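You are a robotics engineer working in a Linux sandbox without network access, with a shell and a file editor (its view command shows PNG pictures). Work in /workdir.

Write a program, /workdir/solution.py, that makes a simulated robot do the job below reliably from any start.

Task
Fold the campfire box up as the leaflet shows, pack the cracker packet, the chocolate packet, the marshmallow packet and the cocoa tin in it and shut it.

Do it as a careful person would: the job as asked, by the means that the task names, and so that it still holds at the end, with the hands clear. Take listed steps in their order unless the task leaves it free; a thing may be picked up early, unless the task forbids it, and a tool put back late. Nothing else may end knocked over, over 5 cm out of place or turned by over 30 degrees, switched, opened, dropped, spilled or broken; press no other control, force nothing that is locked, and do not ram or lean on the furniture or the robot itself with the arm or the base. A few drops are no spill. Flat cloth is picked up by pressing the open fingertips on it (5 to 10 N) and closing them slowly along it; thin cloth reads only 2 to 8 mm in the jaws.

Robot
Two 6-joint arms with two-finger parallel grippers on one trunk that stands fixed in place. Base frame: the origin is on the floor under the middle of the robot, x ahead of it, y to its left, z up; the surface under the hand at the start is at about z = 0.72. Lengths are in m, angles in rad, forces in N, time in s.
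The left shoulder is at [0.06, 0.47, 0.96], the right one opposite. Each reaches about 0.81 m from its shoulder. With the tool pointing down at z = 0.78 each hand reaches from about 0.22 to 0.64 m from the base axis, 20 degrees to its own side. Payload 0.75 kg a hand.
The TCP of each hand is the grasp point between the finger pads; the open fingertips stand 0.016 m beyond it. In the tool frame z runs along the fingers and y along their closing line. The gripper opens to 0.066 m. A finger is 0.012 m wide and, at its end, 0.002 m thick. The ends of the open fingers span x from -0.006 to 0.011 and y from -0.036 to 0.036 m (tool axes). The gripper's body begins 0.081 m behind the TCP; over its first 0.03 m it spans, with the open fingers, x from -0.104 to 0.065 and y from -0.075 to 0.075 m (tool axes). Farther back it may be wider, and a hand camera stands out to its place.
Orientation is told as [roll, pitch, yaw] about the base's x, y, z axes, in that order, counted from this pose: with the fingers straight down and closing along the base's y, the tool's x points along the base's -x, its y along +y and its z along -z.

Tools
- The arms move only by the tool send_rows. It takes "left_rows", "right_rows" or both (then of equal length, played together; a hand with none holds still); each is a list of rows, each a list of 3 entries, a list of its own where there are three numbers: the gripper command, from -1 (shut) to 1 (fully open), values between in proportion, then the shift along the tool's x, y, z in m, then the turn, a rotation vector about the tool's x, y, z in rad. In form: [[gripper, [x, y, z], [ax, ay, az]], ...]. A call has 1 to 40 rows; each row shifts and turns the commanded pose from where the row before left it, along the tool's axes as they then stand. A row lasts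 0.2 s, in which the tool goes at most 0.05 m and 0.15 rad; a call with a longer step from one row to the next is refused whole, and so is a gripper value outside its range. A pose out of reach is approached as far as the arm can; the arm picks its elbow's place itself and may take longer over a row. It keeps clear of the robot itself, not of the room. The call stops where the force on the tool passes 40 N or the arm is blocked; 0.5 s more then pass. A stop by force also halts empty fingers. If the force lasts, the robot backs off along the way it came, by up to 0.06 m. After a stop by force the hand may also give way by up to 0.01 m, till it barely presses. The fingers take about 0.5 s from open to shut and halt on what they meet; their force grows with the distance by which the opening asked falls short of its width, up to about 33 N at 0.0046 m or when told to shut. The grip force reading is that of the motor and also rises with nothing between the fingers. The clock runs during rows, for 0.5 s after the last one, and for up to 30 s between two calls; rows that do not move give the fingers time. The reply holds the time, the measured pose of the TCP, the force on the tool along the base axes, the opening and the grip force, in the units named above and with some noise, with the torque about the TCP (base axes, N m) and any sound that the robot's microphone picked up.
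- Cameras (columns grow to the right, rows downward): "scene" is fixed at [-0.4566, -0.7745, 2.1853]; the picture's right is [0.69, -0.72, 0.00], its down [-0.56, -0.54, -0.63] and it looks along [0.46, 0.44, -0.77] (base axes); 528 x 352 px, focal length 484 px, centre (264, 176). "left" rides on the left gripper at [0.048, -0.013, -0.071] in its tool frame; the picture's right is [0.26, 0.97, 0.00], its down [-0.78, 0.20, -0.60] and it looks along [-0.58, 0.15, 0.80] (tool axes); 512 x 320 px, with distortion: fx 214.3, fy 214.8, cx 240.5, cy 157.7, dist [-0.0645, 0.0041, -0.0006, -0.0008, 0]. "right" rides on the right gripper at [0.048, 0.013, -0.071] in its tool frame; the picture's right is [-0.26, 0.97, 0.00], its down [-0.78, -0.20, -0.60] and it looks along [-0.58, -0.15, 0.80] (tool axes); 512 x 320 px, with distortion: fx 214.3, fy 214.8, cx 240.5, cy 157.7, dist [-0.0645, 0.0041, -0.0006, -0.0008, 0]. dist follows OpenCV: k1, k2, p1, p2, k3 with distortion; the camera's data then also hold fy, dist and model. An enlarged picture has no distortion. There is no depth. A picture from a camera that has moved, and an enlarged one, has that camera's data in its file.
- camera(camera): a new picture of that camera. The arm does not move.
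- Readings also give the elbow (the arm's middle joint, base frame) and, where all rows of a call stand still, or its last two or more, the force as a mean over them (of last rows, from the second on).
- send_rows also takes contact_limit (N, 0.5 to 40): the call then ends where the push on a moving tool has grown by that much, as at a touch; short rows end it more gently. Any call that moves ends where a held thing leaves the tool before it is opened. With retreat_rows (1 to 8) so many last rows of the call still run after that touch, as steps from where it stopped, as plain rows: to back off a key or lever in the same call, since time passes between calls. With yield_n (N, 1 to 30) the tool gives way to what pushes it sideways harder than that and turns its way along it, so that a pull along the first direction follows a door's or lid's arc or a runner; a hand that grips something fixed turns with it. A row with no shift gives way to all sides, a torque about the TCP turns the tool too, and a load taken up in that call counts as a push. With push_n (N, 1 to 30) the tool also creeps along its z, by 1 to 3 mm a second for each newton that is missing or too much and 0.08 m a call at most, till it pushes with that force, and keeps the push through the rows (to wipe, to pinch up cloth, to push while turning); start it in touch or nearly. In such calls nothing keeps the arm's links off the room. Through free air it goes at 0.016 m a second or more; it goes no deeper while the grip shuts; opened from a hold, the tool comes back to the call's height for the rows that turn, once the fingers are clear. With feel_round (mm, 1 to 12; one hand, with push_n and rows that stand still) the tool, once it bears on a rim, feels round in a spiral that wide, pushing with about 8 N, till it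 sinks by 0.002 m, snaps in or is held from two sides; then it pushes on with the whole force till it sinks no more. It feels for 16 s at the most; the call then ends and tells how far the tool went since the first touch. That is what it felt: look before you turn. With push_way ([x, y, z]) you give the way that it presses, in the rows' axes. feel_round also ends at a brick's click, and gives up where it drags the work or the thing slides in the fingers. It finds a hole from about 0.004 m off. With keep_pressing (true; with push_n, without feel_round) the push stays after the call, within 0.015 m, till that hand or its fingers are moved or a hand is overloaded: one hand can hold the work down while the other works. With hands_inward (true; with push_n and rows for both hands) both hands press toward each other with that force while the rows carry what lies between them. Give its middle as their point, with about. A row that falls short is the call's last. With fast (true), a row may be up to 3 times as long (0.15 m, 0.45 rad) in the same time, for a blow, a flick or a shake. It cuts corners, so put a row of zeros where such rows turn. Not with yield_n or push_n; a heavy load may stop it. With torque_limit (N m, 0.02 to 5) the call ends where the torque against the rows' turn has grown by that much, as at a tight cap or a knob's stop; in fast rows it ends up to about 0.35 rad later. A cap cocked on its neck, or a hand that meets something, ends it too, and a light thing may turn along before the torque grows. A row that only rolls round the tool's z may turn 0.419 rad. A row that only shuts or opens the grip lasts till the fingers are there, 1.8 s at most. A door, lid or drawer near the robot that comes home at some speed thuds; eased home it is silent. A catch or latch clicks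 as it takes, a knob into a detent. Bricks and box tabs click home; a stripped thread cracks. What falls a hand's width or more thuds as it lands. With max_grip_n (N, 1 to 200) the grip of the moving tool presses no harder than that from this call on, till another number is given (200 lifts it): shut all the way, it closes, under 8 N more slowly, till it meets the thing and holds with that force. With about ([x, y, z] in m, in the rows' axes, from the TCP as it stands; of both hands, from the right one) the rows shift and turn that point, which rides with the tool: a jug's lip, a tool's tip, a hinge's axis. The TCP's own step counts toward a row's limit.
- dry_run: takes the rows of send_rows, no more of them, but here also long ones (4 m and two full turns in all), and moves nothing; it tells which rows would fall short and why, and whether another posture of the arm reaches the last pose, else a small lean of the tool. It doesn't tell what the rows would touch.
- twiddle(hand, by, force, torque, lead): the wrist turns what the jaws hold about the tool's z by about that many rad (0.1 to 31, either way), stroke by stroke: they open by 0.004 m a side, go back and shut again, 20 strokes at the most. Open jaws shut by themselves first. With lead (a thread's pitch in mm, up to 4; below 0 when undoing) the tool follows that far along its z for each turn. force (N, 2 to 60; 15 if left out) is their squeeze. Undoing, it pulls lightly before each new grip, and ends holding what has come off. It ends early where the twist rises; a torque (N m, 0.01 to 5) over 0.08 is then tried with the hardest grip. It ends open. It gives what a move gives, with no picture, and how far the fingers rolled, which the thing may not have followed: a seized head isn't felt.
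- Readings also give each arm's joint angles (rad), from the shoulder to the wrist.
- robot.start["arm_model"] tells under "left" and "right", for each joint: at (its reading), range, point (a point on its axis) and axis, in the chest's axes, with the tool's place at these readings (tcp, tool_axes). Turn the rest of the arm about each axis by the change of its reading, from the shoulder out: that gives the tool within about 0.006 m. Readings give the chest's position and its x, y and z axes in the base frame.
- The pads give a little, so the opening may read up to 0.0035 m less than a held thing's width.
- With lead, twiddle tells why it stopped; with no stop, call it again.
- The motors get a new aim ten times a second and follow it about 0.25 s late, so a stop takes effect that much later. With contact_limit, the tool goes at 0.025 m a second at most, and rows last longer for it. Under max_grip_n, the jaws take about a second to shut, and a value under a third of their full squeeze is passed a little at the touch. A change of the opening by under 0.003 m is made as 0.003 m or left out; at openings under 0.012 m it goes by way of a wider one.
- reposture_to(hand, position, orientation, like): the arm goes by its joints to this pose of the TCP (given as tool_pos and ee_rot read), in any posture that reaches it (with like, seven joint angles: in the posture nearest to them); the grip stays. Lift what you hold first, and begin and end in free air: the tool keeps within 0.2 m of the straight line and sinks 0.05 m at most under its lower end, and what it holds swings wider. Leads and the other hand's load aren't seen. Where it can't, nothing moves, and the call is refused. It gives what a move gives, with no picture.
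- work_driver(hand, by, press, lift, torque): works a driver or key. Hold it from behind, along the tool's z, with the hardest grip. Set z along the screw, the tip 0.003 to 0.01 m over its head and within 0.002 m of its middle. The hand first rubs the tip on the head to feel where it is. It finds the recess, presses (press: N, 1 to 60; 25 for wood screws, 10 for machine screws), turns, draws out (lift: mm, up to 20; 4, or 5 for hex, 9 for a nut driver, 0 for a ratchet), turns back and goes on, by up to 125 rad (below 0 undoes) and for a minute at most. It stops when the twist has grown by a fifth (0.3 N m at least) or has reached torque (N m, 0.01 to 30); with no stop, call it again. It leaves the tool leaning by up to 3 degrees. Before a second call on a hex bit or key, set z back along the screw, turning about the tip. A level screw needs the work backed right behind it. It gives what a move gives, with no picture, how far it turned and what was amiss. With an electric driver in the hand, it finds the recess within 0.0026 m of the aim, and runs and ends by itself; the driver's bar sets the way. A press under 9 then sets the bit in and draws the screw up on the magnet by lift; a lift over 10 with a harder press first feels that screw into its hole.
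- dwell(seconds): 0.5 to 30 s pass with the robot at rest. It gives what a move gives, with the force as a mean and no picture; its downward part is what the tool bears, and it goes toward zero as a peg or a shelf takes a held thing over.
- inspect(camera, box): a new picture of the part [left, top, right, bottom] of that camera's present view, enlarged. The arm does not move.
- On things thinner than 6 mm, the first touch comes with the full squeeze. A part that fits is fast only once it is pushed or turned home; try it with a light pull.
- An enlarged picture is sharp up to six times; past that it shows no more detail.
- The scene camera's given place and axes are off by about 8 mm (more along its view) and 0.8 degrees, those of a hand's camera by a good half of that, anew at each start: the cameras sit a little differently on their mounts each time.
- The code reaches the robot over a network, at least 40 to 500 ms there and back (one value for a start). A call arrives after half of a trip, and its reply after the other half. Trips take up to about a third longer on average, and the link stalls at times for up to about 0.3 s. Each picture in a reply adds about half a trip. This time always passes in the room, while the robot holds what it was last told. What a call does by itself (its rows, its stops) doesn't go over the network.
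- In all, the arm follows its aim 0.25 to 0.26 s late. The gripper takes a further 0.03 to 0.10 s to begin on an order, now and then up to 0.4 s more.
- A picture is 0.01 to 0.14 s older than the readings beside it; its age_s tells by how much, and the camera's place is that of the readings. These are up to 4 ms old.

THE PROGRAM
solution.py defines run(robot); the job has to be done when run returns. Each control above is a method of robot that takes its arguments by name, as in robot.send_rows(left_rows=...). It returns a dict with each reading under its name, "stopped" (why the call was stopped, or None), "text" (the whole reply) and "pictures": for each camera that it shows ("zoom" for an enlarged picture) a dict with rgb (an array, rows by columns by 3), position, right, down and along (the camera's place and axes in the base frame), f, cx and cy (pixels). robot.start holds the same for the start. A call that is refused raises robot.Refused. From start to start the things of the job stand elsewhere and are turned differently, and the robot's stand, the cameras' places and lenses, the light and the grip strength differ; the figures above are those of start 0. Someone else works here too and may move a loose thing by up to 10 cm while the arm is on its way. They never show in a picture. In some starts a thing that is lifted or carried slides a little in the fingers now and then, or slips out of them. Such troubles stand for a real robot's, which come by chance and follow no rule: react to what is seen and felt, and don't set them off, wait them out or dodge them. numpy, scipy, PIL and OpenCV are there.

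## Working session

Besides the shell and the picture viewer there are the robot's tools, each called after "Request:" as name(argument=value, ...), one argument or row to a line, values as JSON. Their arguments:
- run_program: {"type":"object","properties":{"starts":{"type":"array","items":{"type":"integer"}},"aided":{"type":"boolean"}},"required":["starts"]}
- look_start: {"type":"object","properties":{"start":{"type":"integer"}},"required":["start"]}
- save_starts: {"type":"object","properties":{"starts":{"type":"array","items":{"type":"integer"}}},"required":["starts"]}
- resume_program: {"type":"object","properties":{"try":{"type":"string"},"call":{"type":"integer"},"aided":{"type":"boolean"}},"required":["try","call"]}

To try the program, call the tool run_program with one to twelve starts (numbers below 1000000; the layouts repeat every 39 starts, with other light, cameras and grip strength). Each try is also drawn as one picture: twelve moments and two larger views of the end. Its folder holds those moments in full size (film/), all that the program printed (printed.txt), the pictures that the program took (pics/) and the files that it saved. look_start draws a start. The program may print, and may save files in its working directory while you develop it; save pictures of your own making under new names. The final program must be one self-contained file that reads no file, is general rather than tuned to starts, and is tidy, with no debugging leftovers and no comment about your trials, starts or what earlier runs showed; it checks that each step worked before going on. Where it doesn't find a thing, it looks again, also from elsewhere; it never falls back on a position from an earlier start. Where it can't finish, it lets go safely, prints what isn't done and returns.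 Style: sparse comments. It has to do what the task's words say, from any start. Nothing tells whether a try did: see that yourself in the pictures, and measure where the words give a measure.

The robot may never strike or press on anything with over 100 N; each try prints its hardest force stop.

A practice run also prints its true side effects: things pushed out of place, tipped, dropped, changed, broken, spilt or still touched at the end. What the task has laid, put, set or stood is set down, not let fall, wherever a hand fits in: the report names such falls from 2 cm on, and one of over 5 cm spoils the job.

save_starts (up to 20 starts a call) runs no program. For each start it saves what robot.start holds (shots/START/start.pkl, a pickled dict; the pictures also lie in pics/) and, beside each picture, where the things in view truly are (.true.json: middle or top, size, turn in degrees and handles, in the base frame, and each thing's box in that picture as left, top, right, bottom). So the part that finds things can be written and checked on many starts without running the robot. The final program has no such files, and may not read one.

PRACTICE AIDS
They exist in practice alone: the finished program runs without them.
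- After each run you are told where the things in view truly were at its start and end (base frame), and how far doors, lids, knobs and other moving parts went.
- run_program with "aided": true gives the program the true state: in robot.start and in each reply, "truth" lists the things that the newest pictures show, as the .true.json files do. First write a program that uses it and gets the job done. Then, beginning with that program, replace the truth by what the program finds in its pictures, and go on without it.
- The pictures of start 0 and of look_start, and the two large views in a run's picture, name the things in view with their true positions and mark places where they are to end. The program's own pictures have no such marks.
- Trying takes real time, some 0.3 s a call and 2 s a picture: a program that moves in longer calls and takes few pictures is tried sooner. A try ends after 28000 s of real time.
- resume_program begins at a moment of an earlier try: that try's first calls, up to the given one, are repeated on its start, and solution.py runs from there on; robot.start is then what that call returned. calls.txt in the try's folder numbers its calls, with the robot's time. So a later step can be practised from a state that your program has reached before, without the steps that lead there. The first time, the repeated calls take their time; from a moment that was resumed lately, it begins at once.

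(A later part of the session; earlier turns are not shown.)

```bash
cd /workdir; wc -l src/*.py; cat src/a_geo.py src/b_shapes.py
```

```text
  111 src/a_geo.py
   92 src/b_shapes.py
  105 src/c_view.py
   64 src/d_fit.py
  121 src/e_world.py
  107 src/f_arm.py
  143 src/g_rig.py
  145 src/h_lever.py
  385 src/j_job.py
 1273 total
from contextlib import suppress
from functools import lru_cache

import cv2
import numpy as np
from scipy.optimize import least_squares
from scipy.spatial.transform import Rotation

HANDS = ('left', 'right')
TABLE = 0.72
UP = np.array([0, 0, 1.0])
DOWN_AXES = np.diag([-1.0, 1, -1])
TIP, TIP_X = 0.016, 0.0039
rad = np.radians


class Failed(Exception):
    pass


def rv(v):
    return cv2.Rodrigues(np.asarray(v, float))[0]


def rotvec(R):
    return Rotation.from_matrix(R).as_rotvec()


def ry(a):
    c, s = np.cos(a), np.sin(a)
    return np.array([[c, 0, s], [0, 1, 0], [-s, 0, c]])


def rz(a):
    c, s = np.cos(a), np.sin(a)
    return np.array([[c, -s, 0], [s, c, 0], [0, 0, 1]])


def cs(degrees):
    return np.cos(rad(degrees)), np.sin(rad(degrees))


def unit(v):
    v = np.asarray(v, float)
    return v / (np.linalg.norm(v, axis=-1, keepdims=True) + 1e-12)


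def wrap(a):
    return (a + np.pi) % (2 * np.pi) - np.pi


def frame(z, x):
    z = unit(z)
    x = unit(np.asarray(x, float) - z * (z @ x))
    return np.stack([x, np.cross(z, x), z], 1)


UPPER, CRANK, FORE, HAND = 0.3, 0.0596, 0.3, 0.1997 + TIP
LOW = np.array([-3.05, -1.81, 0.035, -3.05, -1.83, -3.05])
HIGH = np.array([3.05, 1.22, 3.1, 3.05, 2.19, 3.05])
STIFFNESS = np.array([65, 210, 300, 45, 60, 30.0])
FLEX = np.array([0, 0.002, 0.003, 0.035, 0.03, 0])


class Kin:
    """Poses are those of the point between the fingertips."""

    def __init__(self, shoulder):
        self.S = np.array(shoulder, float)

    def chain(self, q):
        A0 = rz(q[0])
        A1 = A0 @ ry(q[1])
        A2 = A1 @ ry(q[2])
        A3 = A2 @ rz(q[3])
        R = A3 @ ry(q[4]) @ rz(q[5])
        elbow = self.S + A1 @ [CRANK, 0, UPPER]
        wrist = elbow + A2[:, 2] * FORE
        return (wrist + R[:, 2] * HAND, R, np.array([self.S, self.S, elbow, wrist, wrist, wrist]),
                np.array([UP, A0[:, 1], A0[:, 1], A2[:, 2], A3[:, 1], R[:, 2]]))

    def fk(self, q):
        return self.chain(q)[:2]

    def levers(self, q):
        """The tip's motion per joint, and each joint's lever to the hand's weight."""
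        p, R, points, axes = self.chain(q)
        return np.cross(axes, p - points), -np.cross(axes, p - 0.136 * R[:, 2] - points)[:, 2]

    def true(self, q, error):
        """The middle of the fingertips' ends, given the arm's six joint offsets and the shift of its shoulder."""
        p, R = self.fk(q + error[:6] + FLEX * self.levers(q)[1])
        return p + error[6:9] + TIP_X * R[:, 0], R

    def solve(self, p, R, error, near=None):
        q = self.ik(p - error[6:9] - TIP_X * R[:, 0], R, near)
        return q - error[:6] - FLEX * self.levers(q)[1]

    def ik(self, p, R, near=None):
        w = p - R[:, 2] * HAND - self.S
        u, k = np.hypot(UPPER, CRANK), np.arctan2(CRANK, UPPER)
        e = np.arccos(np.clip((w @ w - u * u - FORE ** 2) / (2 * u * FORE), -1, 1))
        q0, q2 = np.arctan2(w[1], w[0]), e + k
        q1 = np.arctan2(np.hypot(w[0], w[1]), w[2]) - np.arctan2(FORE * np.sin(e), u + FORE * np.cos(e)) - k
        M = (rz(q0) @ ry(q1 + q2)).T @ R
        q = np.array([q0, q1, q2, np.arctan2(M[1, 2], M[0, 2]), np.arccos(np.clip(M[2, 2], -1, 1)),
                      np.arctan2(M[2, 1], -M[2, 0])])
        if near is None:
            return q
        flipped = np.r_[q[:3], q[3] + np.pi, -q[4], q[5] + np.pi]
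        return min((near + wrap(c - near) for c in (q, flipped)), key=lambda c: np.abs(c - near).sum())
CARD = 0.003


class Solid:
    """A convex prism, given by its outline in mm, with points along its edges."""

    def __init__(self, outline, height, step=0.006):
        v = np.array(outline, float) / 1000
        if np.sum(v[:, 0] * np.roll(v[:, 1], -1) - v[:, 1] * np.roll(v[:, 0], -1)) < 0:
            v = v[::-1]
        e = np.roll(v, -1, 0) - v
        self.outline, self.height = v, height
        out = np.c_[unit(e)[:, ::-1] * [1, -1], np.zeros(len(v))]
        self.normals = np.vstack([out, UP, -UP])
        self.offsets = np.r_[(out[:, :2] * v).sum(1), height, 0]
        rows = []
        for i in range(len(v)):
            a, b = np.r_[v[i], 0], np.r_[v[i] + e[i], 0]
            edges = [(a + UP * height, b + UP * height, out[i], UP), (a, b, out[i], -UP)]
            if height > 2 * CARD:
                edges.append((a, a + UP * height, out[i], out[i - 1]))
            for p, q, m, n in edges:
                count = max(1, round(np.linalg.norm(q - p) / step))
                rows += [(p + (q - p) * (k + 0.5) / count, unit(q - p), m, n) for k in range(count)]
        self.points, self.tangents, self.face1, self.face2 = np.array(rows).transpose(1, 0, 2)

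    def rim(self, eye):
        sight = eye - self.points
        return (sight * self.face1).sum(1) * (sight * self.face2).sum(1) < 0

    def hit(self, eye, rays):
        rate = rays @ self.normals.T
        t = (self.offsets - self.normals @ eye) / np.where(rate == 0, 1e-12, rate)
        return np.where(rate < 0, t, 0).max(1).clip(0) < np.where(rate >= 0, t, np.inf).min(1)


def both(half):
    return half + [(-x, y) for x, y in half[::-1]]


def make_panels():
    """name: (solid, parent, point on the crease, way from the crease to the free edge), flat, lid toward +y."""
    table = {
        'base': (both([(91.5, -86.7), (91.5, 86.6)]), None, (0, 0), (0, 0)),
        'front': (both([(93.5, -136.6), (93.5, -86.7)]), 'base', (0, -86.7), (0, -1)),
        'top': (both([(89.5, -143.4), (89.5, -136.6)]), 'front', (0, -136.6), (0, -1)),
        'inner': (both([(86.5, -191), (89.5, -143.4)]), 'top', (0, -143.4), (0, -1)),
        'back': (both([(91.7, 86.6), (91.7, 136.6)]), 'base', (0, 86.6), (0, 1)),
        'lid': (both([(87, 136.6), (87, 299.5)]), 'back', (0, 136.6), (0, 1)),
        'flap': (both([(82.5, 299.5), (70.5, 341.5)]), 'lid', (0, 299.5), (0, 1)),
    }
    wing = [(87, 143.5), (93, 146), (103, 151.5), (112, 161), (120, 174), (129, 189), (129, 277), (87, 293)]
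    for s in (-1, 1):
        for name, outline, parent, crease, way in (
                ('side', [(91.5, -83.3), (141.7, -83.3), (141.7, 83.3), (91.5, 83.3)], 'base', (91.5, 0), (s, 0)),
                ('front ear', [(95, -83.3), (140.3, -83.3), (140.3, -122.5), (130, -142.5), (95, -142.5)],
                 ('side', s), (0, -83.3), (0, -1)),
                ('back ear', [(95, 83.3), (140.3, 83.3), (140.3, 121.5), (130, 141), (95, 141)],
                 ('side', s), (0, 83.3), (0, 1)),
                ('wing', wing, 'lid', (87, 0), (s, 0)),
                ('tab', [(34, -191), (67, -191), (67, -194), (34, -194)], 'inner', (0, 0), (0, 0))):
            table[name, s] = ([(s * x, y) for x, y in outline], parent, (s * crease[0], crease[1]), way)
    return {name: (Solid(outline, CARD), parent, np.r_[np.array(crease) / 1000, CARD / 2], np.r_[way, 0.0])
            for name, (outline, parent, crease, way) in table.items()}


PANELS = make_panels()
CREASES = [name for name, panel in PANELS.items() if panel[3].any()]


def pose_panels(place, angles):
    poses = {None: (np.r_[place[:2], TABLE], rz(place[2]))}
    angle = dict(zip(CREASES, angles))
    for name, (_, parent, crease, way) in PANELS.items():
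        p, R = poses[parent]
        if angle.get(name):
            Q = R @ rv(np.array([way[1], -way[0], 0]) * angle[name])
            p, R = p + (R - Q) @ crease, Q
        poses[name] = p, R
    return [(PANELS[name][0], *poses[name]) for name in PANELS]


class Item:
    def __init__(self, length, width, height, round_=False):
        self.length, self.width, self.height, self.round = length / 1000, width / 1000, height / 1000, round_
        outline = ([np.multiply(cs(a), width / 2) for a in range(0, 360, 18)] if round_
                   else both([(length / 2, -width / 2), (length / 2, width / 2)]))
        self.solid = Solid(outline, self.height, 0.004)


ITEMS = {'cracker packet': Item(105, 54, 28), 'chocolate packet': Item(90, 40, 18),
         'marshmallow packet': Item(58, 52, 28), 'cocoa tin': Item(45, 45, 28, True)}
```

```bash
cd /workdir; cat src/c_view.py src/d_fit.py src/e_world.py
```

```text
def sample(image, uv):
    flat = uv.reshape(-1, uv.shape[-2], 2).astype('f4')
    out = cv2.remap(image, flat[..., 0], flat[..., 1], cv2.INTER_LINEAR)
    return out.reshape(uv.shape[:-1] + image.shape[2:])


class View:
    """A picture without distortion; hand and q tell where a hand's camera was."""

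    def __init__(self, picture, hand=None, q=None):
        self.hand, self.q = hand, q
        self.eye = np.array(picture['position'], float)
        self.axes = frame(picture['along'], picture['right'])
        self.f, self.centre = picture['f'], np.array([picture['cx'], picture['cy']], float)
        rgb = np.asarray(picture['rgb'], 'f4')
        if picture.get('dist') is not None:
            matrix = lambda fy: np.array([[self.f, 0, self.centre[0]], [0, fy, self.centre[1]], [0, 0, 1]])
            given = matrix(picture.get('fy', self.f))
            self.centre = self.centre + (30, 20)
            maps = cv2.initUndistortRectifyMap(given, np.array(picture['dist'], float), None, matrix(self.f),
                                               (rgb.shape[1] + 60, rgb.shape[0] + 40), cv2.CV_32FC1)
            rgb = cv2.remap(rgb, *maps, cv2.INTER_CUBIC)
        self.rgb = cv2.GaussianBlur(rgb, (0, 0), 0.7).clip(0, 255)

    def mask_fingers(self, mount, boxes):
        mask = np.zeros(self.rgb.shape[:2], 'u1')
        for box in boxes:
            corners = np.stack(np.meshgrid(*box.T), -1).reshape(-1, 3)
            corners[:, 2] = corners[:, 2].clip(-0.07)
            cv2.fillConvexPoly(mask, cv2.convexHull(np.int32(self.project(corners, mount).clip(-2000, 2000))), 1)
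        self.rgb[mask > 0] = 0

    def pixels(self, local):
        return local[..., :2] / np.maximum(local[..., 2:], 1e-3) * self.f + self.centre

    def project(self, points, camera):
        return self.pixels((points - camera[0]) @ camera[1])

    def rays(self, uv, camera):
        return np.concatenate([(uv - self.centre) / self.f, np.ones(uv.shape[:-1] + (1,))], -1) @ camera[1].T

    def inside(self, uv, border=3):
        return ((uv > border) & (uv < np.array(self.rgb.shape[1::-1]) - border)).all(-1)


def covered(solids, eye, rays):
    return np.any([solid.hit((eye - p) @ R, rays @ R) for solid, p, R in solids], 0)


def silhouette(view, camera, solids):
    """Which edge points of the solids stand against the background, and their outward normals in the picture."""
    rim = np.concatenate([solid.rim((camera[0] - p) @ R) for solid, p, R in solids])
    points = edge_points(solids)
    tangents = np.vstack([solid.tangents @ R.T for solid, _, R in solids])
    outward = np.vstack([(solid.face1 + solid.face2) @ R.T for solid, _, R in solids])
    uv = view.project(points, camera)
    along = view.project(points + tangents * 1e-3, camera) - uv
    index = np.flatnonzero(rim & view.inside(uv) & (np.linalg.norm(along, axis=1) > 0.05)
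                           & ((points - camera[0]) @ camera[1][:, 2] > 0.03))
    uv, normal = uv[index], unit(along[index])[:, ::-1] * [1, -1]
    normal *= np.sign(((view.project(points[index] + outward[index] * 1e-4, camera) - uv) * normal).sum(1))[:, None]
    free = ~np.any([covered(solids, camera[0], view.rays(uv + normal * d, camera)) for d in (1, 5)], 0)
    return index[free], normal[free]


def edge_points(solids):
    return np.vstack([solid.points @ R.T + p for solid, p, R in solids])


def finger_outline(opening):
    """Points on the fingertips' silhouettes in tool axes, the edges' directions and points within the fingers."""
    rows = []
    for s in (-1, 1):
        half = opening * 500 - 0.4
        for a, b, count in (((8.9, 0, 0), (-1.1, 0, 0), 5), ((-1.1, 0, 0), (-10.9, 3.4, -20), 8),
                            ((8.9, 2.1, 0), (13.3, 10, -20), 8)):
            a, b, within = (np.add(v, (0, half, 0)) * (1, s, 1) / 1000 for v in (a, b, (1, 2, -8)))
            rows += [(a + (b - a) * t, unit(b - a), within) for t in np.linspace(0.2, 0.8 if count == 5 else 1, count)]
    return np.array(rows).transpose(1, 0, 2)


def find_mount(view, tip, axes, opening):
    """The camera's true place in tool axes, from where the open fingertips show, and the misfit in pixels."""
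    points, tangents, within = finger_outline(opening)
    given, turn = (view.eye - tip) @ axes, axes.T @ view.axes
    bright = view.rgb.max(2)
    pixels = lambda p, m: view.project(p, (given + m[:3], turn @ rv([0, 0, m[3]])))
    m, prior = np.zeros(4), np.array([0.005, 0.005, 0.005, 0.006])
    for reach in (4, 3, 2, 2):
        uv = pixels(points, m)
        normal = unit(pixels(points + tangents * 1e-3, m) - uv)[:, ::-1] * [1, -1]
        normal *= np.sign(((uv - pixels(within, m)) * normal).sum(1))[:, None]
        if reach == 4:
            shifts = np.mgrid[-30:31, -30:31].reshape(2, -1).T[:, None]
            level = np.log(bright + 25)
            for part in np.split(np.arange(len(uv)), 2):
                at, n = uv[part] + shifts, 3 * normal[part]
                uv[part] += shifts[(sample(level, at + n) - sample(level, at - n)).clip(-1, 0.5).mean(1).argmax()]
        steps = np.arange(-reach, reach + 0.1, 0.25)
        profile = sample(bright, uv[:, None] + steps[:, None] * normal[:, None])
        rise = profile[:, 4:] - profile[:, :-4]
        seen, clear = uv + normal * steps[rise.argmax(1) + 2][:, None], rise.max(1) > 6
        misfit = lambda m: ((pixels(points, m) - seen) * normal).sum(1)[clear]
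        m = least_squares(lambda m: np.r_[misfit(m) / 0.4, m / prior], m, loss='soft_l1', x_scale=prior).x
    return given + m[:3], turn @ rv([0, 0, m[3]]), np.sqrt((np.sum(misfit(m) ** 2) + (~clear).sum()) / len(clear))
def card_edges(view, camera, solids, uv, normal, steps):
    """Along each normal: how clearly card gives way to the blue table, and whether it is one of the two."""
    r, g, b = np.moveaxis(sample(view.rgb, uv[:, None] + steps[:, None] * normal[:, None]) + 2, -1, 0)
    hue = np.stack([np.log(r / g), np.log(b / g)], -1)
    tan = (r > 45) & (np.abs(hue - (0.24, -0.38)) < (0.16, 0.24)).all(-1)
    own = np.median(hue[tan], 0) if tan.sum() > 50 else np.array([0.24, -0.38])
    card = (r > 24) & (np.abs(hue - own) < np.add((0.1, 0.16), 1.5 / r[..., None])).all(-1)
    table = b > 1.08 * r + 2
    blue = b - r * np.exp(own[1] - own[0])
    shift = lambda a, k: np.roll(a, -k, 1)
    rise = (shift(blue, 2) - shift(blue, -2)) / (shift(b, 5) + 30)
    return rise * shift(card, -6) * shift(table, 5), (card | table) & (np.maximum(r, b) > 50)


def fit(view, scene, mean, cov, edges=card_edges, noise=0.0005):
    """Moves the state, within its covariance, till the silhouette of scene(state) lies on the picture's edges.

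    Returns the state, its covariance, the number of points matched and their share of those in sight."""
    value, axes = np.linalg.eigh(cov)
    root = (axes * np.sqrt(value.clip(0)))[:, value > 1e-10]
    rng = np.random.default_rng(0)
    w, spread = np.zeros(root.shape[1]), np.eye(root.shape[1])
    for stage in range(4):
        camera, solids = scene(mean + root @ w)
        index, normal = silhouette(view, camera, solids)
        if len(index) < 8:
            return mean, cov, 0, 0.0
        points = edge_points(solids)[index]
        uv = view.project(points, camera)
        J = []
        for column in root.T:
            c, s = scene(mean + root @ w + column * 1e-3)
            J.append(((view.project(edge_points(s)[index], c) - uv) * normal).sum(1) * 1e3)
        J = np.array(J).T
        sigma = np.hypot(0.5, noise * view.f / ((points - camera[0]) @ camera[1][:, 2]))
        reach = np.clip(3 * np.sqrt(((J @ spread) * J).sum(1)) + 3 * sigma + 2, 4, 60)
        steps = np.arange(-int(reach.max()) - 4, int(reach.max()) + 4.1, 0.5)
        rise, known = edges(view, camera, solids, uv, normal, steps)
        before, after = np.roll(rise, 1, 1), np.roll(rise, -1, 1)
        strength = rise * (rise > before) * (rise >= after) * (np.abs(steps) < reach[:, None])
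        at = steps + 0.25 * ((after - before) / (2 * rise - before - after + 1e-9)).clip(-1, 1)
        best = np.argsort(-strength, 1)[:, :3]
        peaks = np.where(np.take_along_axis(strength, best, 1) > 0.08, np.take_along_axis(at, best, 1), 1e3)
        peaks += (J @ w)[:, None]
        weight = min(1, 25 / len(index))
        if stage < 2:
            for _ in range(7):
                draws = w + rng.standard_normal((500, len(w))) @ np.linalg.cholesky(spread + 1e-9 * np.eye(len(w))).T
                width = np.sqrt(((J @ spread) * J).sum(1) / 2 + 4 * sigma ** 2)
                off = np.abs((draws @ J.T)[..., None] - peaks).min(2) / width
                cost = 6 * weight * (off ** 2 / (1 + off ** 2)).sum(1) + 0.15 * (draws ** 2).sum(1)
                elite = draws[np.argsort(cost)[:50]]
                w, spread = elite.mean(0), 0.25 * spread + 0.75 * np.cov(elite.T)
        for scale in (6, 4, 3, 2, 2):
            target = peaks[np.arange(len(peaks)), np.abs(peaks - (J @ w)[:, None]).argmin(1)]
            off = (target - J @ w) / sigma
            trust = weight / sigma ** 2 / (1 + (off / scale) ** 2) ** 2
            posterior = np.linalg.inv(np.eye(len(w)) + J.T * trust @ J)
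            w = posterior @ J.T @ (trust * target)
        spread = 0.15 * np.eye(len(w)) + posterior if stage == 0 else posterior
    matched = int((np.abs(off) < 2.5).sum())
    sight = (known[:, np.abs(steps) <= 4].mean(1) > 0.6) | (np.abs(off) < 2.5)
    view.trace = uv, normal, index, off, sigma, sight
    return mean + root @ w, root @ posterior @ root.T, matched, matched / max(1, sight.sum())
class World:
    """A Kalman filter over the errors of arms and cameras, the places of things and the creases' angles."""

    def __init__(self):
        arm = [0.025, 0.007, 0.008, 0.045, 0.045, 0.04, 0.005, 0.003, 0.003, 0.006, 0.006, 0.003]
        sigmas = {'left': arm, 'right': arm, 'scene': [0.01] * 3 + [0.012] * 3, 'jitter': [0] * 6, 'box': [0] * 3}
        sigmas.update({name: [0] for name in CREASES})
        sigmas.update({name: [0] * 3 for name in ITEMS})
        ends = np.cumsum([len(s) for s in sigmas.values()])
        self.at = {name: np.arange(end - len(s), end) for (name, s), end in zip(sigmas.items(), ends)}
        self.x, self.P = np.zeros(ends[-1]), np.diag(np.concatenate(list(sigmas.values())) ** 2)
        self.kin, self.mount = {}, {}

    def __getitem__(self, name):
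        return self.x[self.at[name]]

    def guess(self, name, value, sigma):
        i = self.at[name]
        self.x[i], self.P[i], self.P[:, i] = value, 0, 0
        self.blur(name, sigma)

    def blur(self, name, sigma):
        self.P[self.at[name], self.at[name]] += np.square(sigma)

    def sigma(self, name):
        return np.sqrt(self.P[self.at[name], self.at[name]])

    def angle(self, crease):
        return float(np.degrees(self[crease][0]))

    def expect(self, crease, degrees, sigma=5):
        self.guess(crease, rad(degrees), rad(sigma))

    def point(self, x, y, z=0):
        return np.r_[self['box'][:2], TABLE] + self.way(x, y, z) / 1000

    def way(self, x, y, z=0):
        return rz(self['box'][2]) @ [x, y, z]

    def camera(self, view, x=None):
        x = self.x if x is None else x
        error, jitter = x[self.at[view.hand or 'scene']], x[self.at['jitter']]
        if view.hand is None:
            return view.eye + error[:3], rv(error[3:]) @ view.axes
        p, R = self.kin[view.hand].true(view.q, error)
        Q = R @ rv(error[9:] + jitter[3:])
        offset, turn = self.mount[view.hand]
        return p - TIP_X * R[:, 0] + jitter[:3] + Q @ offset, Q @ turn

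    def solids(self, thing, x=None):
        x = self.x if x is None else x
        place = x[self.at[thing]]
        if thing == 'box':
            return pose_panels(place, [x[self.at[name][0]] for name in CREASES])
        return [(ITEMS[thing].solid, np.r_[place[:2], TABLE], rz(place[2]))]

    def match(self, view, thing):
        """The state that this view suggests, its covariance, the points matched and their share."""
        self.guess('jitter', 0, [0.0004] * 3 + [0.002] * 3 if view.hand else 0)
        names = [view.hand or 'scene', 'jitter', thing] + (CREASES if thing == 'box' else [])
        i = np.concatenate([self.at[name] for name in names])
        i = i[self.P[i, i] > 1e-12]

        def scene(part):
            x = self.x.copy()
            x[i] = part
            return self.camera(view, x), self.solids(thing, x)

        before = self.P[np.ix_(i, i)]
        mean, cov, count, share = fit(view, scene, self.x[i], before, card_edges if thing == 'box' else item_edges)
        gain = np.linalg.solve(before + 1e-14 * np.eye(len(i)), self.P[i]).T
        return self.x + gain @ (mean - self.x[i]), self.P - gain @ (before - cov) @ gain.T, count, share

    def choose(self, view, thing, suppositions, least=0.75):
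        """Keeps the supposition that the view bears out best, if it bears out any."""
        kept, tries = (self.x, self.P), []
        for suppose in suppositions:
            self.x, self.P = kept[0].copy(), kept[1].copy()
            suppose()
            tries.append(self.match(view, thing))
        x, P, count, share = max(tries, key=lambda t: t[2] * t[3] ** 2)
        good = count >= 20 and share > least
        self.x, self.P = (x, (P + P.T) / 2) if good else kept
        return good

    def see(self, view, thing='box'):
        return self.choose(view, thing, [lambda: None])

    def measure(self, view, crease, angles):
        return self.choose(view, 'box', [lambda a=a: self.expect(crease, a, 6) for a in angles])

    def plan_view(self, view, height=0.0):
        """The picture laid onto a level plane over the table, cell by cell of GRID."""
        camera = self.camera(view)
        cells = np.dstack([GRID, np.full(GRID.shape[:2], TABLE + height)])
        return sample(view.rgb, view.project(cells, camera))

    def find_box(self, view):
        """Searches the whole table for the box, folded as it is known to be."""
        r, g, b = np.moveaxis(self.plan_view(view) + 2, -1, 0)
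        tan = (r > 40) & (np.abs(np.log(r / g) - 0.24) < 0.16) & (np.abs(np.log(b / g) + 0.38) < 0.24)
        evidence = np.pad(tan.astype('f4') - ((b > 1.1 * r) & (b > 50)), 100)
        sight = np.array([0.4, 0, TABLE]) - self.camera(view)[0]
        angles, found = [self[name][0] for name in CREASES], []
        for yaw in rad(np.arange(0, 360, 3)):
            shape = np.zeros((201, 201), 'u1')
            for solid, p, R in pose_panels(np.array([0, 0, yaw]), angles):
                corners = solid.outline @ R[:, :2].T + p
                corners = corners[:, :2] - (corners[:, 2:] - TABLE) * sight[:2] / sight[2]
                cv2.fillConvexPoly(shape, np.int32((corners / CELL + 100.5)[:, ::-1]), 1)
            ring = cv2.dilate(shape, np.ones((9, 9), 'u1')) - shape
            score = cv2.matchTemplate(evidence, shape.astype('f4') - ring * (ring > 0) * np.float32(1.5), cv2.TM_CCORR)
            found.append((score.max(), np.r_[GRID[np.unravel_index(score.argmax(), score.shape)], yaw]))
        best = max(found, key=lambda f: f[0])[1]
        turned = max((f for f in found if np.cos(f[1][2] - best[2]) < 0), key=lambda f: f[0])[1]
        return self.choose(view, 'box', [lambda p=p, k=k: self.guess('box', p, np.multiply([0.03, 0.03, 0.08], k))
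                                         for p, k in ((best, 0.4), (best, 1), (turned, 0.4))])


CELL = 0.004
GRID = np.mgrid[0.1:0.85:CELL, -0.8:0.8:CELL].transpose(1, 2, 0)
```

```bash
cd /workdir; cat src/f_arm.py src/g_rig.py
```

```text
@lru_cache(None)
def hand_shape(opening_mm):
    """The hand as boxes [low, high] in tool axes from the fingertips, and as points."""
    boxes = [[-20, -76, -118, 20, 76, -88], [38, -14, -112, 66, 14, -82], [-116, -26, -158, -38, 26, -108],
             [-42, -40, -216, 42, 40, -118]]
    half = opening_mm / 2
    for near, far, x0, x1, thick in ((0, 8, -4, 10, 5), (8, 20, -11, 13, 10), (20, 45, -20, 20, 20), (45, 88, -28, 28, 26)):
        boxes += [[x0, half, -far, x1, half + thick, -near], [x0, -half - thick, -far, x1, -half, -near]]
    boxes = np.array(boxes, float).reshape(-1, 2, 3) / 1000 - (TIP_X, 0, 0)
    grids = [np.meshgrid(*[np.linspace(a, b, int((b - a) / 0.025) + 2) for a, b in zip(*box)]) for box in boxes]
    return boxes, np.vstack([np.stack(grid, -1).reshape(-1, 3) for grid in grids])


def hand_points(p, R, grip):
    return hand_shape(round(33 * (grip + 1) / 4) * 4)[1] @ R.T + p


def clearance(pose, points):
    p, R, grip = pose[:3]
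    boxes, local = hand_shape(round(33 * (grip + 1) / 4) * 4)[0], ((points - p) @ R)[:, None]
    return np.linalg.norm(np.maximum(boxes[:, 0] - local, local - boxes[:, 1]).clip(0), axis=2).min(initial=1)


def gap(one, other):
    return min(clearance(one, hand_points(*other[:3])), clearance(other, hand_points(*one[:3])))


def jaws(mm):
    return float(np.clip(mm / 33 - 1, -1, 1))


FREE = np.zeros(3)


class Arm:
    """Turns paths of (tip, axes, grip, push) into rows, leading the soft joints by their sag, friction and load."""

    def __init__(self, name, start, world):
        self.name, self.world = name, world
        self.side = 1 if name == 'left' else -1
        self.sign = np.array([-1, 1, 1, -1, 1, -1.0]) if name == 'left' else np.ones(6)
        self.kin = world.kin[name] = Kin(np.add(start['chest position'], [0.06, 0.47 * self.side, 0]))
        self.way, self.grip = np.zeros(6), 1.0
        self.read(start)
        self.sync(self.q + self.lead(self.q, FREE))

    def read(self, reply):
        value = lambda key: np.array(reply[f'{self.name}_{key}'], float)
        R = Rotation.from_euler('xyz', value('ee_rot')).as_matrix() @ DOWN_AXES
        self.q = self.kin.ik(value('tool_pos') + TIP * R[:, 2], R, value('joint angles')[[0, 1, 3, 4, 5, 6]] * self.sign)
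        self.force, self.torque, self.opening = value('ft_force'), value('torque'), 1000 * float(value('opening'))

    def lead(self, q, push):
        motion, weight = self.kin.levers(q)
        friction = np.abs(weight - motion @ push / 20) * [0, 27, 23, 0, 0, 0] + [2.5, 1, 2, 3, 3, 3]
        return (weight * [0, -38, -37, -30, -65, 0] + self.way * friction) / 1000 + motion @ push / STIFFNESS

    def sync(self, command):
        self.command, self.aim, self.push = command, self.q.copy(), FREE
        self.bias = command - self.q - self.lead(self.q, FREE)

    def pose(self, q=None):
        return self.kin.true(self.q if q is None else q, self.world[self.name])

    def solve(self, p, R, near=None):
        return self.kin.solve(p, R, self.world[self.name], near)

    def room(self, poses):
        """The least room, in rad, to the joint limits, the straight wrist and the robot's own platform."""
        least, q = 1, None
        for p, R, grip, *_ in poses:
            q, points = self.solve(p, R, q), hand_points(p, R, grip)
            platform = np.maximum(points[:, 0] - 0.183, points[:, 2] - 0.85).min()
            least = min(least, (q - LOW).min(), (HIGH - q).min(), HIGH[1] - 0.04 - q[1], q[4] - 0.25, 10 * platform)
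        return least

    def path(self, waypoints, step, turn):
        last, out = (*self.pose(self.aim), self.grip, self.push), []
        for point in waypoints:
            new = [old if value is None else value for old, value in zip(last, (*point, None, None, None))]
            shift, spin, more = new[0] - last[0], rotvec(last[1].T @ new[1]), new[3] - last[3]
            count = int(max(np.linalg.norm(v) / most for v, most in ((shift, step), (spin, turn), (more, 4)))) + 1
            out += [(last[0] + shift * t, last[1] @ rv(spin * t), new[2], last[3] + more * t)
                    for t in np.arange(1, count + 1) / count]
            last = new
        return out

    def rows(self, path):
        rows = []
        for p, R, grip, push in path:
            q = self.solve(p, R, self.aim)
            loading = self.kin.levers(q)[0] @ (push - self.push) / STIFFNESS
            self.way = np.clip(self.way + (q - self.aim + 0.3 * loading) / 0.002, -1, 1)
            self.aim, self.push, self.grip, self.bias = q, push, grip, 0.7 * self.bias
            goal = q + self.lead(q, push) + self.bias
            shift, spin = self.step(goal)
            over = max(np.linalg.norm(shift) / 0.047, np.linalg.norm(spin) / 0.14)
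            if over > 1:
                goal = self.command + (goal - self.command) / over
                shift, spin = self.step(goal)
            self.command = goal
            rows.append([float(grip), shift.tolist(), spin.tolist()])
        return rows

    def step(self, goal):
        (p0, R0), (p1, R1) = self.kin.fk(self.command), self.kin.fk(goal)
        return R0.T @ (p1 - p0 - TIP * (R1[:, 2] - R0[:, 2])), rotvec(R0.T @ R1)
class Stopped(Failed):
    pass


class Slipped(Stopped):
    pass


class Rig:
    def __init__(self, robot):
        self.robot, self.world, self.reply = robot, World(), robot.start
        self.arms = {hand: Arm(hand, robot.start, self.world) for hand in HANDS}
        self.scene = View(robot.start['pictures']['scene'])
        self.unsure, self.out = set(self.arms.values()), set()

    def take(self, reply):
        self.reply = reply
        for arm in self.arms.values():
            arm.read(reply)

    def other(self, arm):
        return self.arms[HANDS[arm.name == 'left']]

    def vet(self, paths):
        for k in range(len(next(iter(paths.values()))) - 1, -1, -2):
            poses = [paths[hand][k][:3] if hand in paths else (*arm.pose(), arm.grip) for hand, arm in self.arms.items()]
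            if gap(*poses) < 0.003:
                raise Failed('the hands would meet')
        for hand, path in paths.items():
            q = self.arms[hand].aim
            for p, R, _, _ in path:
                q = self.arms[hand].solve(p, R, q)
                if (q < LOW).any() or (q > HIGH).any():
                    raise Failed(f'out of the {hand} arm\'s reach: {q.round(2)}')

    def go(self, moves, step=0.03, turn=0.09, **options):
        """Plays {arm: waypoints}; a waypoint is (tip, axes, grip, push), where None or nothing keeps the last."""
        paths = {arm.name: arm.path(points, step, turn) for arm, points in moves.items()}
        count = max(map(len, paths.values()))
        paths = {hand: path + path[-1:] * (count - len(path)) for hand, path in paths.items()}
        self.vet(paths)
        for first in range(0, count, 40):
            self.send(moves, {f'{hand}_rows': self.arms[hand].rows(path[first:first + 40]) for hand, path in paths.items()}, options)

    def send(self, arms, rows, options):
        try:
            self.take(self.robot.send_rows(**rows, **options))
            trouble = self.reply['stopped'] or ('out of reach' in self.reply['text'] and 'out of reach')
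        except self.robot.Refused as refusal:
            trouble = str(refusal)
        if trouble:
            for arm in arms:
                arm.sync(arm.q.copy())
            self.unsure |= set(arms)
            raise (Slipped if 'held thing' in trouble else Stopped)(trouble)

    def grip(self, arm, opening, most=200):
        arm.grip = jaws(opening)
        self.send([arm], {f'{arm.name}_rows': [[arm.grip, [0, 0, 0], [0, 0, 0]]]}, {'max_grip_n': most})

    def trace(self, arm, poses, **options):
        """Goes through the poses one by one, leading the arm by as much as its load holds it back."""
        lead = FREE
        for p, R, grip, *_ in poses:
            with suppress(Slipped):
                self.go({arm: [(p + lead, R, grip)]}, 0.008, **options)
            lead = np.clip(lead + 0.7 * (p - arm.pose()[0]), -0.012, 0.012)

    def reset(self, arm):
        """Makes the commanded pose known again; the hand has to be in free air."""
        p, R = arm.kin.fk(arm.q)
        q = arm.q
        self.take(self.robot.reposture_to(hand=arm.name, position=(p - TIP * R[:, 2]).tolist(),
                                          orientation=Rotation.from_matrix(R @ DOWN_AXES).as_euler('xyz').tolist(),
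                                          like=np.insert(q * arm.sign, 2, 0).tolist()))
        arm.way = np.clip(arm.way + (arm.q - q) / 0.002, -1, 1)
        arm.sync(q)
        self.unsure.discard(arm)

    def above(self, arm, p, R, grip, clear):
        p = p + UP * max(0, TABLE + clear - hand_points(p, R, grip)[:, 2].min())
        inward = unit((arm.kin.S - p) * [1, 1, 0])
        options = [p + inward * d for d in (0, 0.02, 0.04, 0.07, 0.1)]
        return max(options, key=lambda o: min(arm.room([(o, R, grip)]), 0.05))

    def travel(self, arm, p, R, grip=None, clear=0.11):
        """Up till the hand clears this height, over by the joints, and down."""
        grip = arm.grip if grip is None else grip
        self.out.add(arm)
        here, axes = arm.pose(arm.aim)
        points = [(self.above(arm, here, axes, arm.grip, clear), axes, None, FREE)]
        if arm in self.unsure:
            self.go({arm: points})
            self.reset(arm)
        for aside in (0, 0.08, 0.16, None):
            if aside is None:
                raise Failed('no way past the other hand')
            route, via = list(points), self.above(arm, p + (0, aside * arm.side, 0), R, grip, clear)
            a, b = arm.solve(*points[0][:2], arm.aim), arm.solve(via, R)
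            for q in np.linspace(a, b, int(np.abs(b - a).max() / 0.07) + 2)[1:]:
                tip, axes = arm.pose(q)
                route.append((tip + UP * max(0, TABLE + clear - hand_points(tip, axes, grip)[:, 2].min()), axes, grip))
            route += [(self.above(arm, p, R, grip, clear), R), (p, R)]
            other = self.other(arm)
            if min(gap(pose, (*other.pose(), other.grip)) for pose in arm.path(route, 0.04, 0.12)[2:]) > 0.008:
                break
        self.go({arm: route}, 0.04, 0.12)
        if np.linalg.norm(arm.pose()[0] - p) > 0.009:
            self.reset(arm)
            self.go({arm: [(p + UP * 0.01, R), (p, R)]}, 0.01)

    def parking(self, arm):
        """A pose off the work where the arm hides the least of the table from the scene camera."""
        spots = np.mgrid[0.27:0.58:0.05, -0.4:0.41:0.05, TABLE:TABLE + 0.1].reshape(3, -1).T
        rays, options = unit(spots - self.scene.eye), []
        for x, y, z in ((0.32, 0.47, 0.93), (0.3, 0.58, 0.93), (0.45, 0.55, 0.93), (0.52, 0.53, 0.93), (0.07, 0.2, 0.95)):
            p = np.array([x, y * arm.side, z])
            out = unit((p - arm.kin.S) * [1, 1, 0])
            R = frame(out * 0.3 - UP, -out)
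            joints = np.vstack([arm.kin.chain(arm.solve(p, R))[2][1:4], p]) - self.scene.eye
            links = np.vstack([np.linspace(a, b, 8) for a, b in zip(joints, joints[1:])])
            hidden = np.linalg.norm(np.cross(links[:, None], rays), axis=2).min(0) < 0.06
            options.append((hidden @ (0.5 - np.abs(spots[:, 1])) + 0.5 * (x < 0.2) + x, p, R))
        return min(options, key=lambda o: o[0])[1:]

    def park(self, arm, clear=0.11):
        self.travel(arm, *self.parking(arm), None, clear)
        self.out.discard(arm)

    def look(self, arm):
        view = View(self.robot.camera(camera=arm.name)['pictures'][arm.name], arm.name, arm.q)
        if arm.name in self.world.mount:
            view.mask_fingers(self.world.mount[arm.name], hand_shape(round(arm.opening))[0][4:] + (TIP_X, 0, 0))
        return view

    def overview(self, centre=None, radius=0.3):
        if centre is None:
            return View(self.robot.camera(camera='scene')['pictures']['scene'])
        camera = self.world.camera(self.scene)
        uv, r = self.scene.project(centre, camera), radius * self.scene.f / np.linalg.norm(centre - camera[0])
        size = np.array(self.scene.rgb.shape[1::-1])
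        box = np.r_[np.clip(uv - r, 0, size - 20), np.clip(uv + r, 20, size)].astype(int).tolist()
        return View(self.robot.inspect(camera='scene', box=box)['pictures']['zoom'])
```

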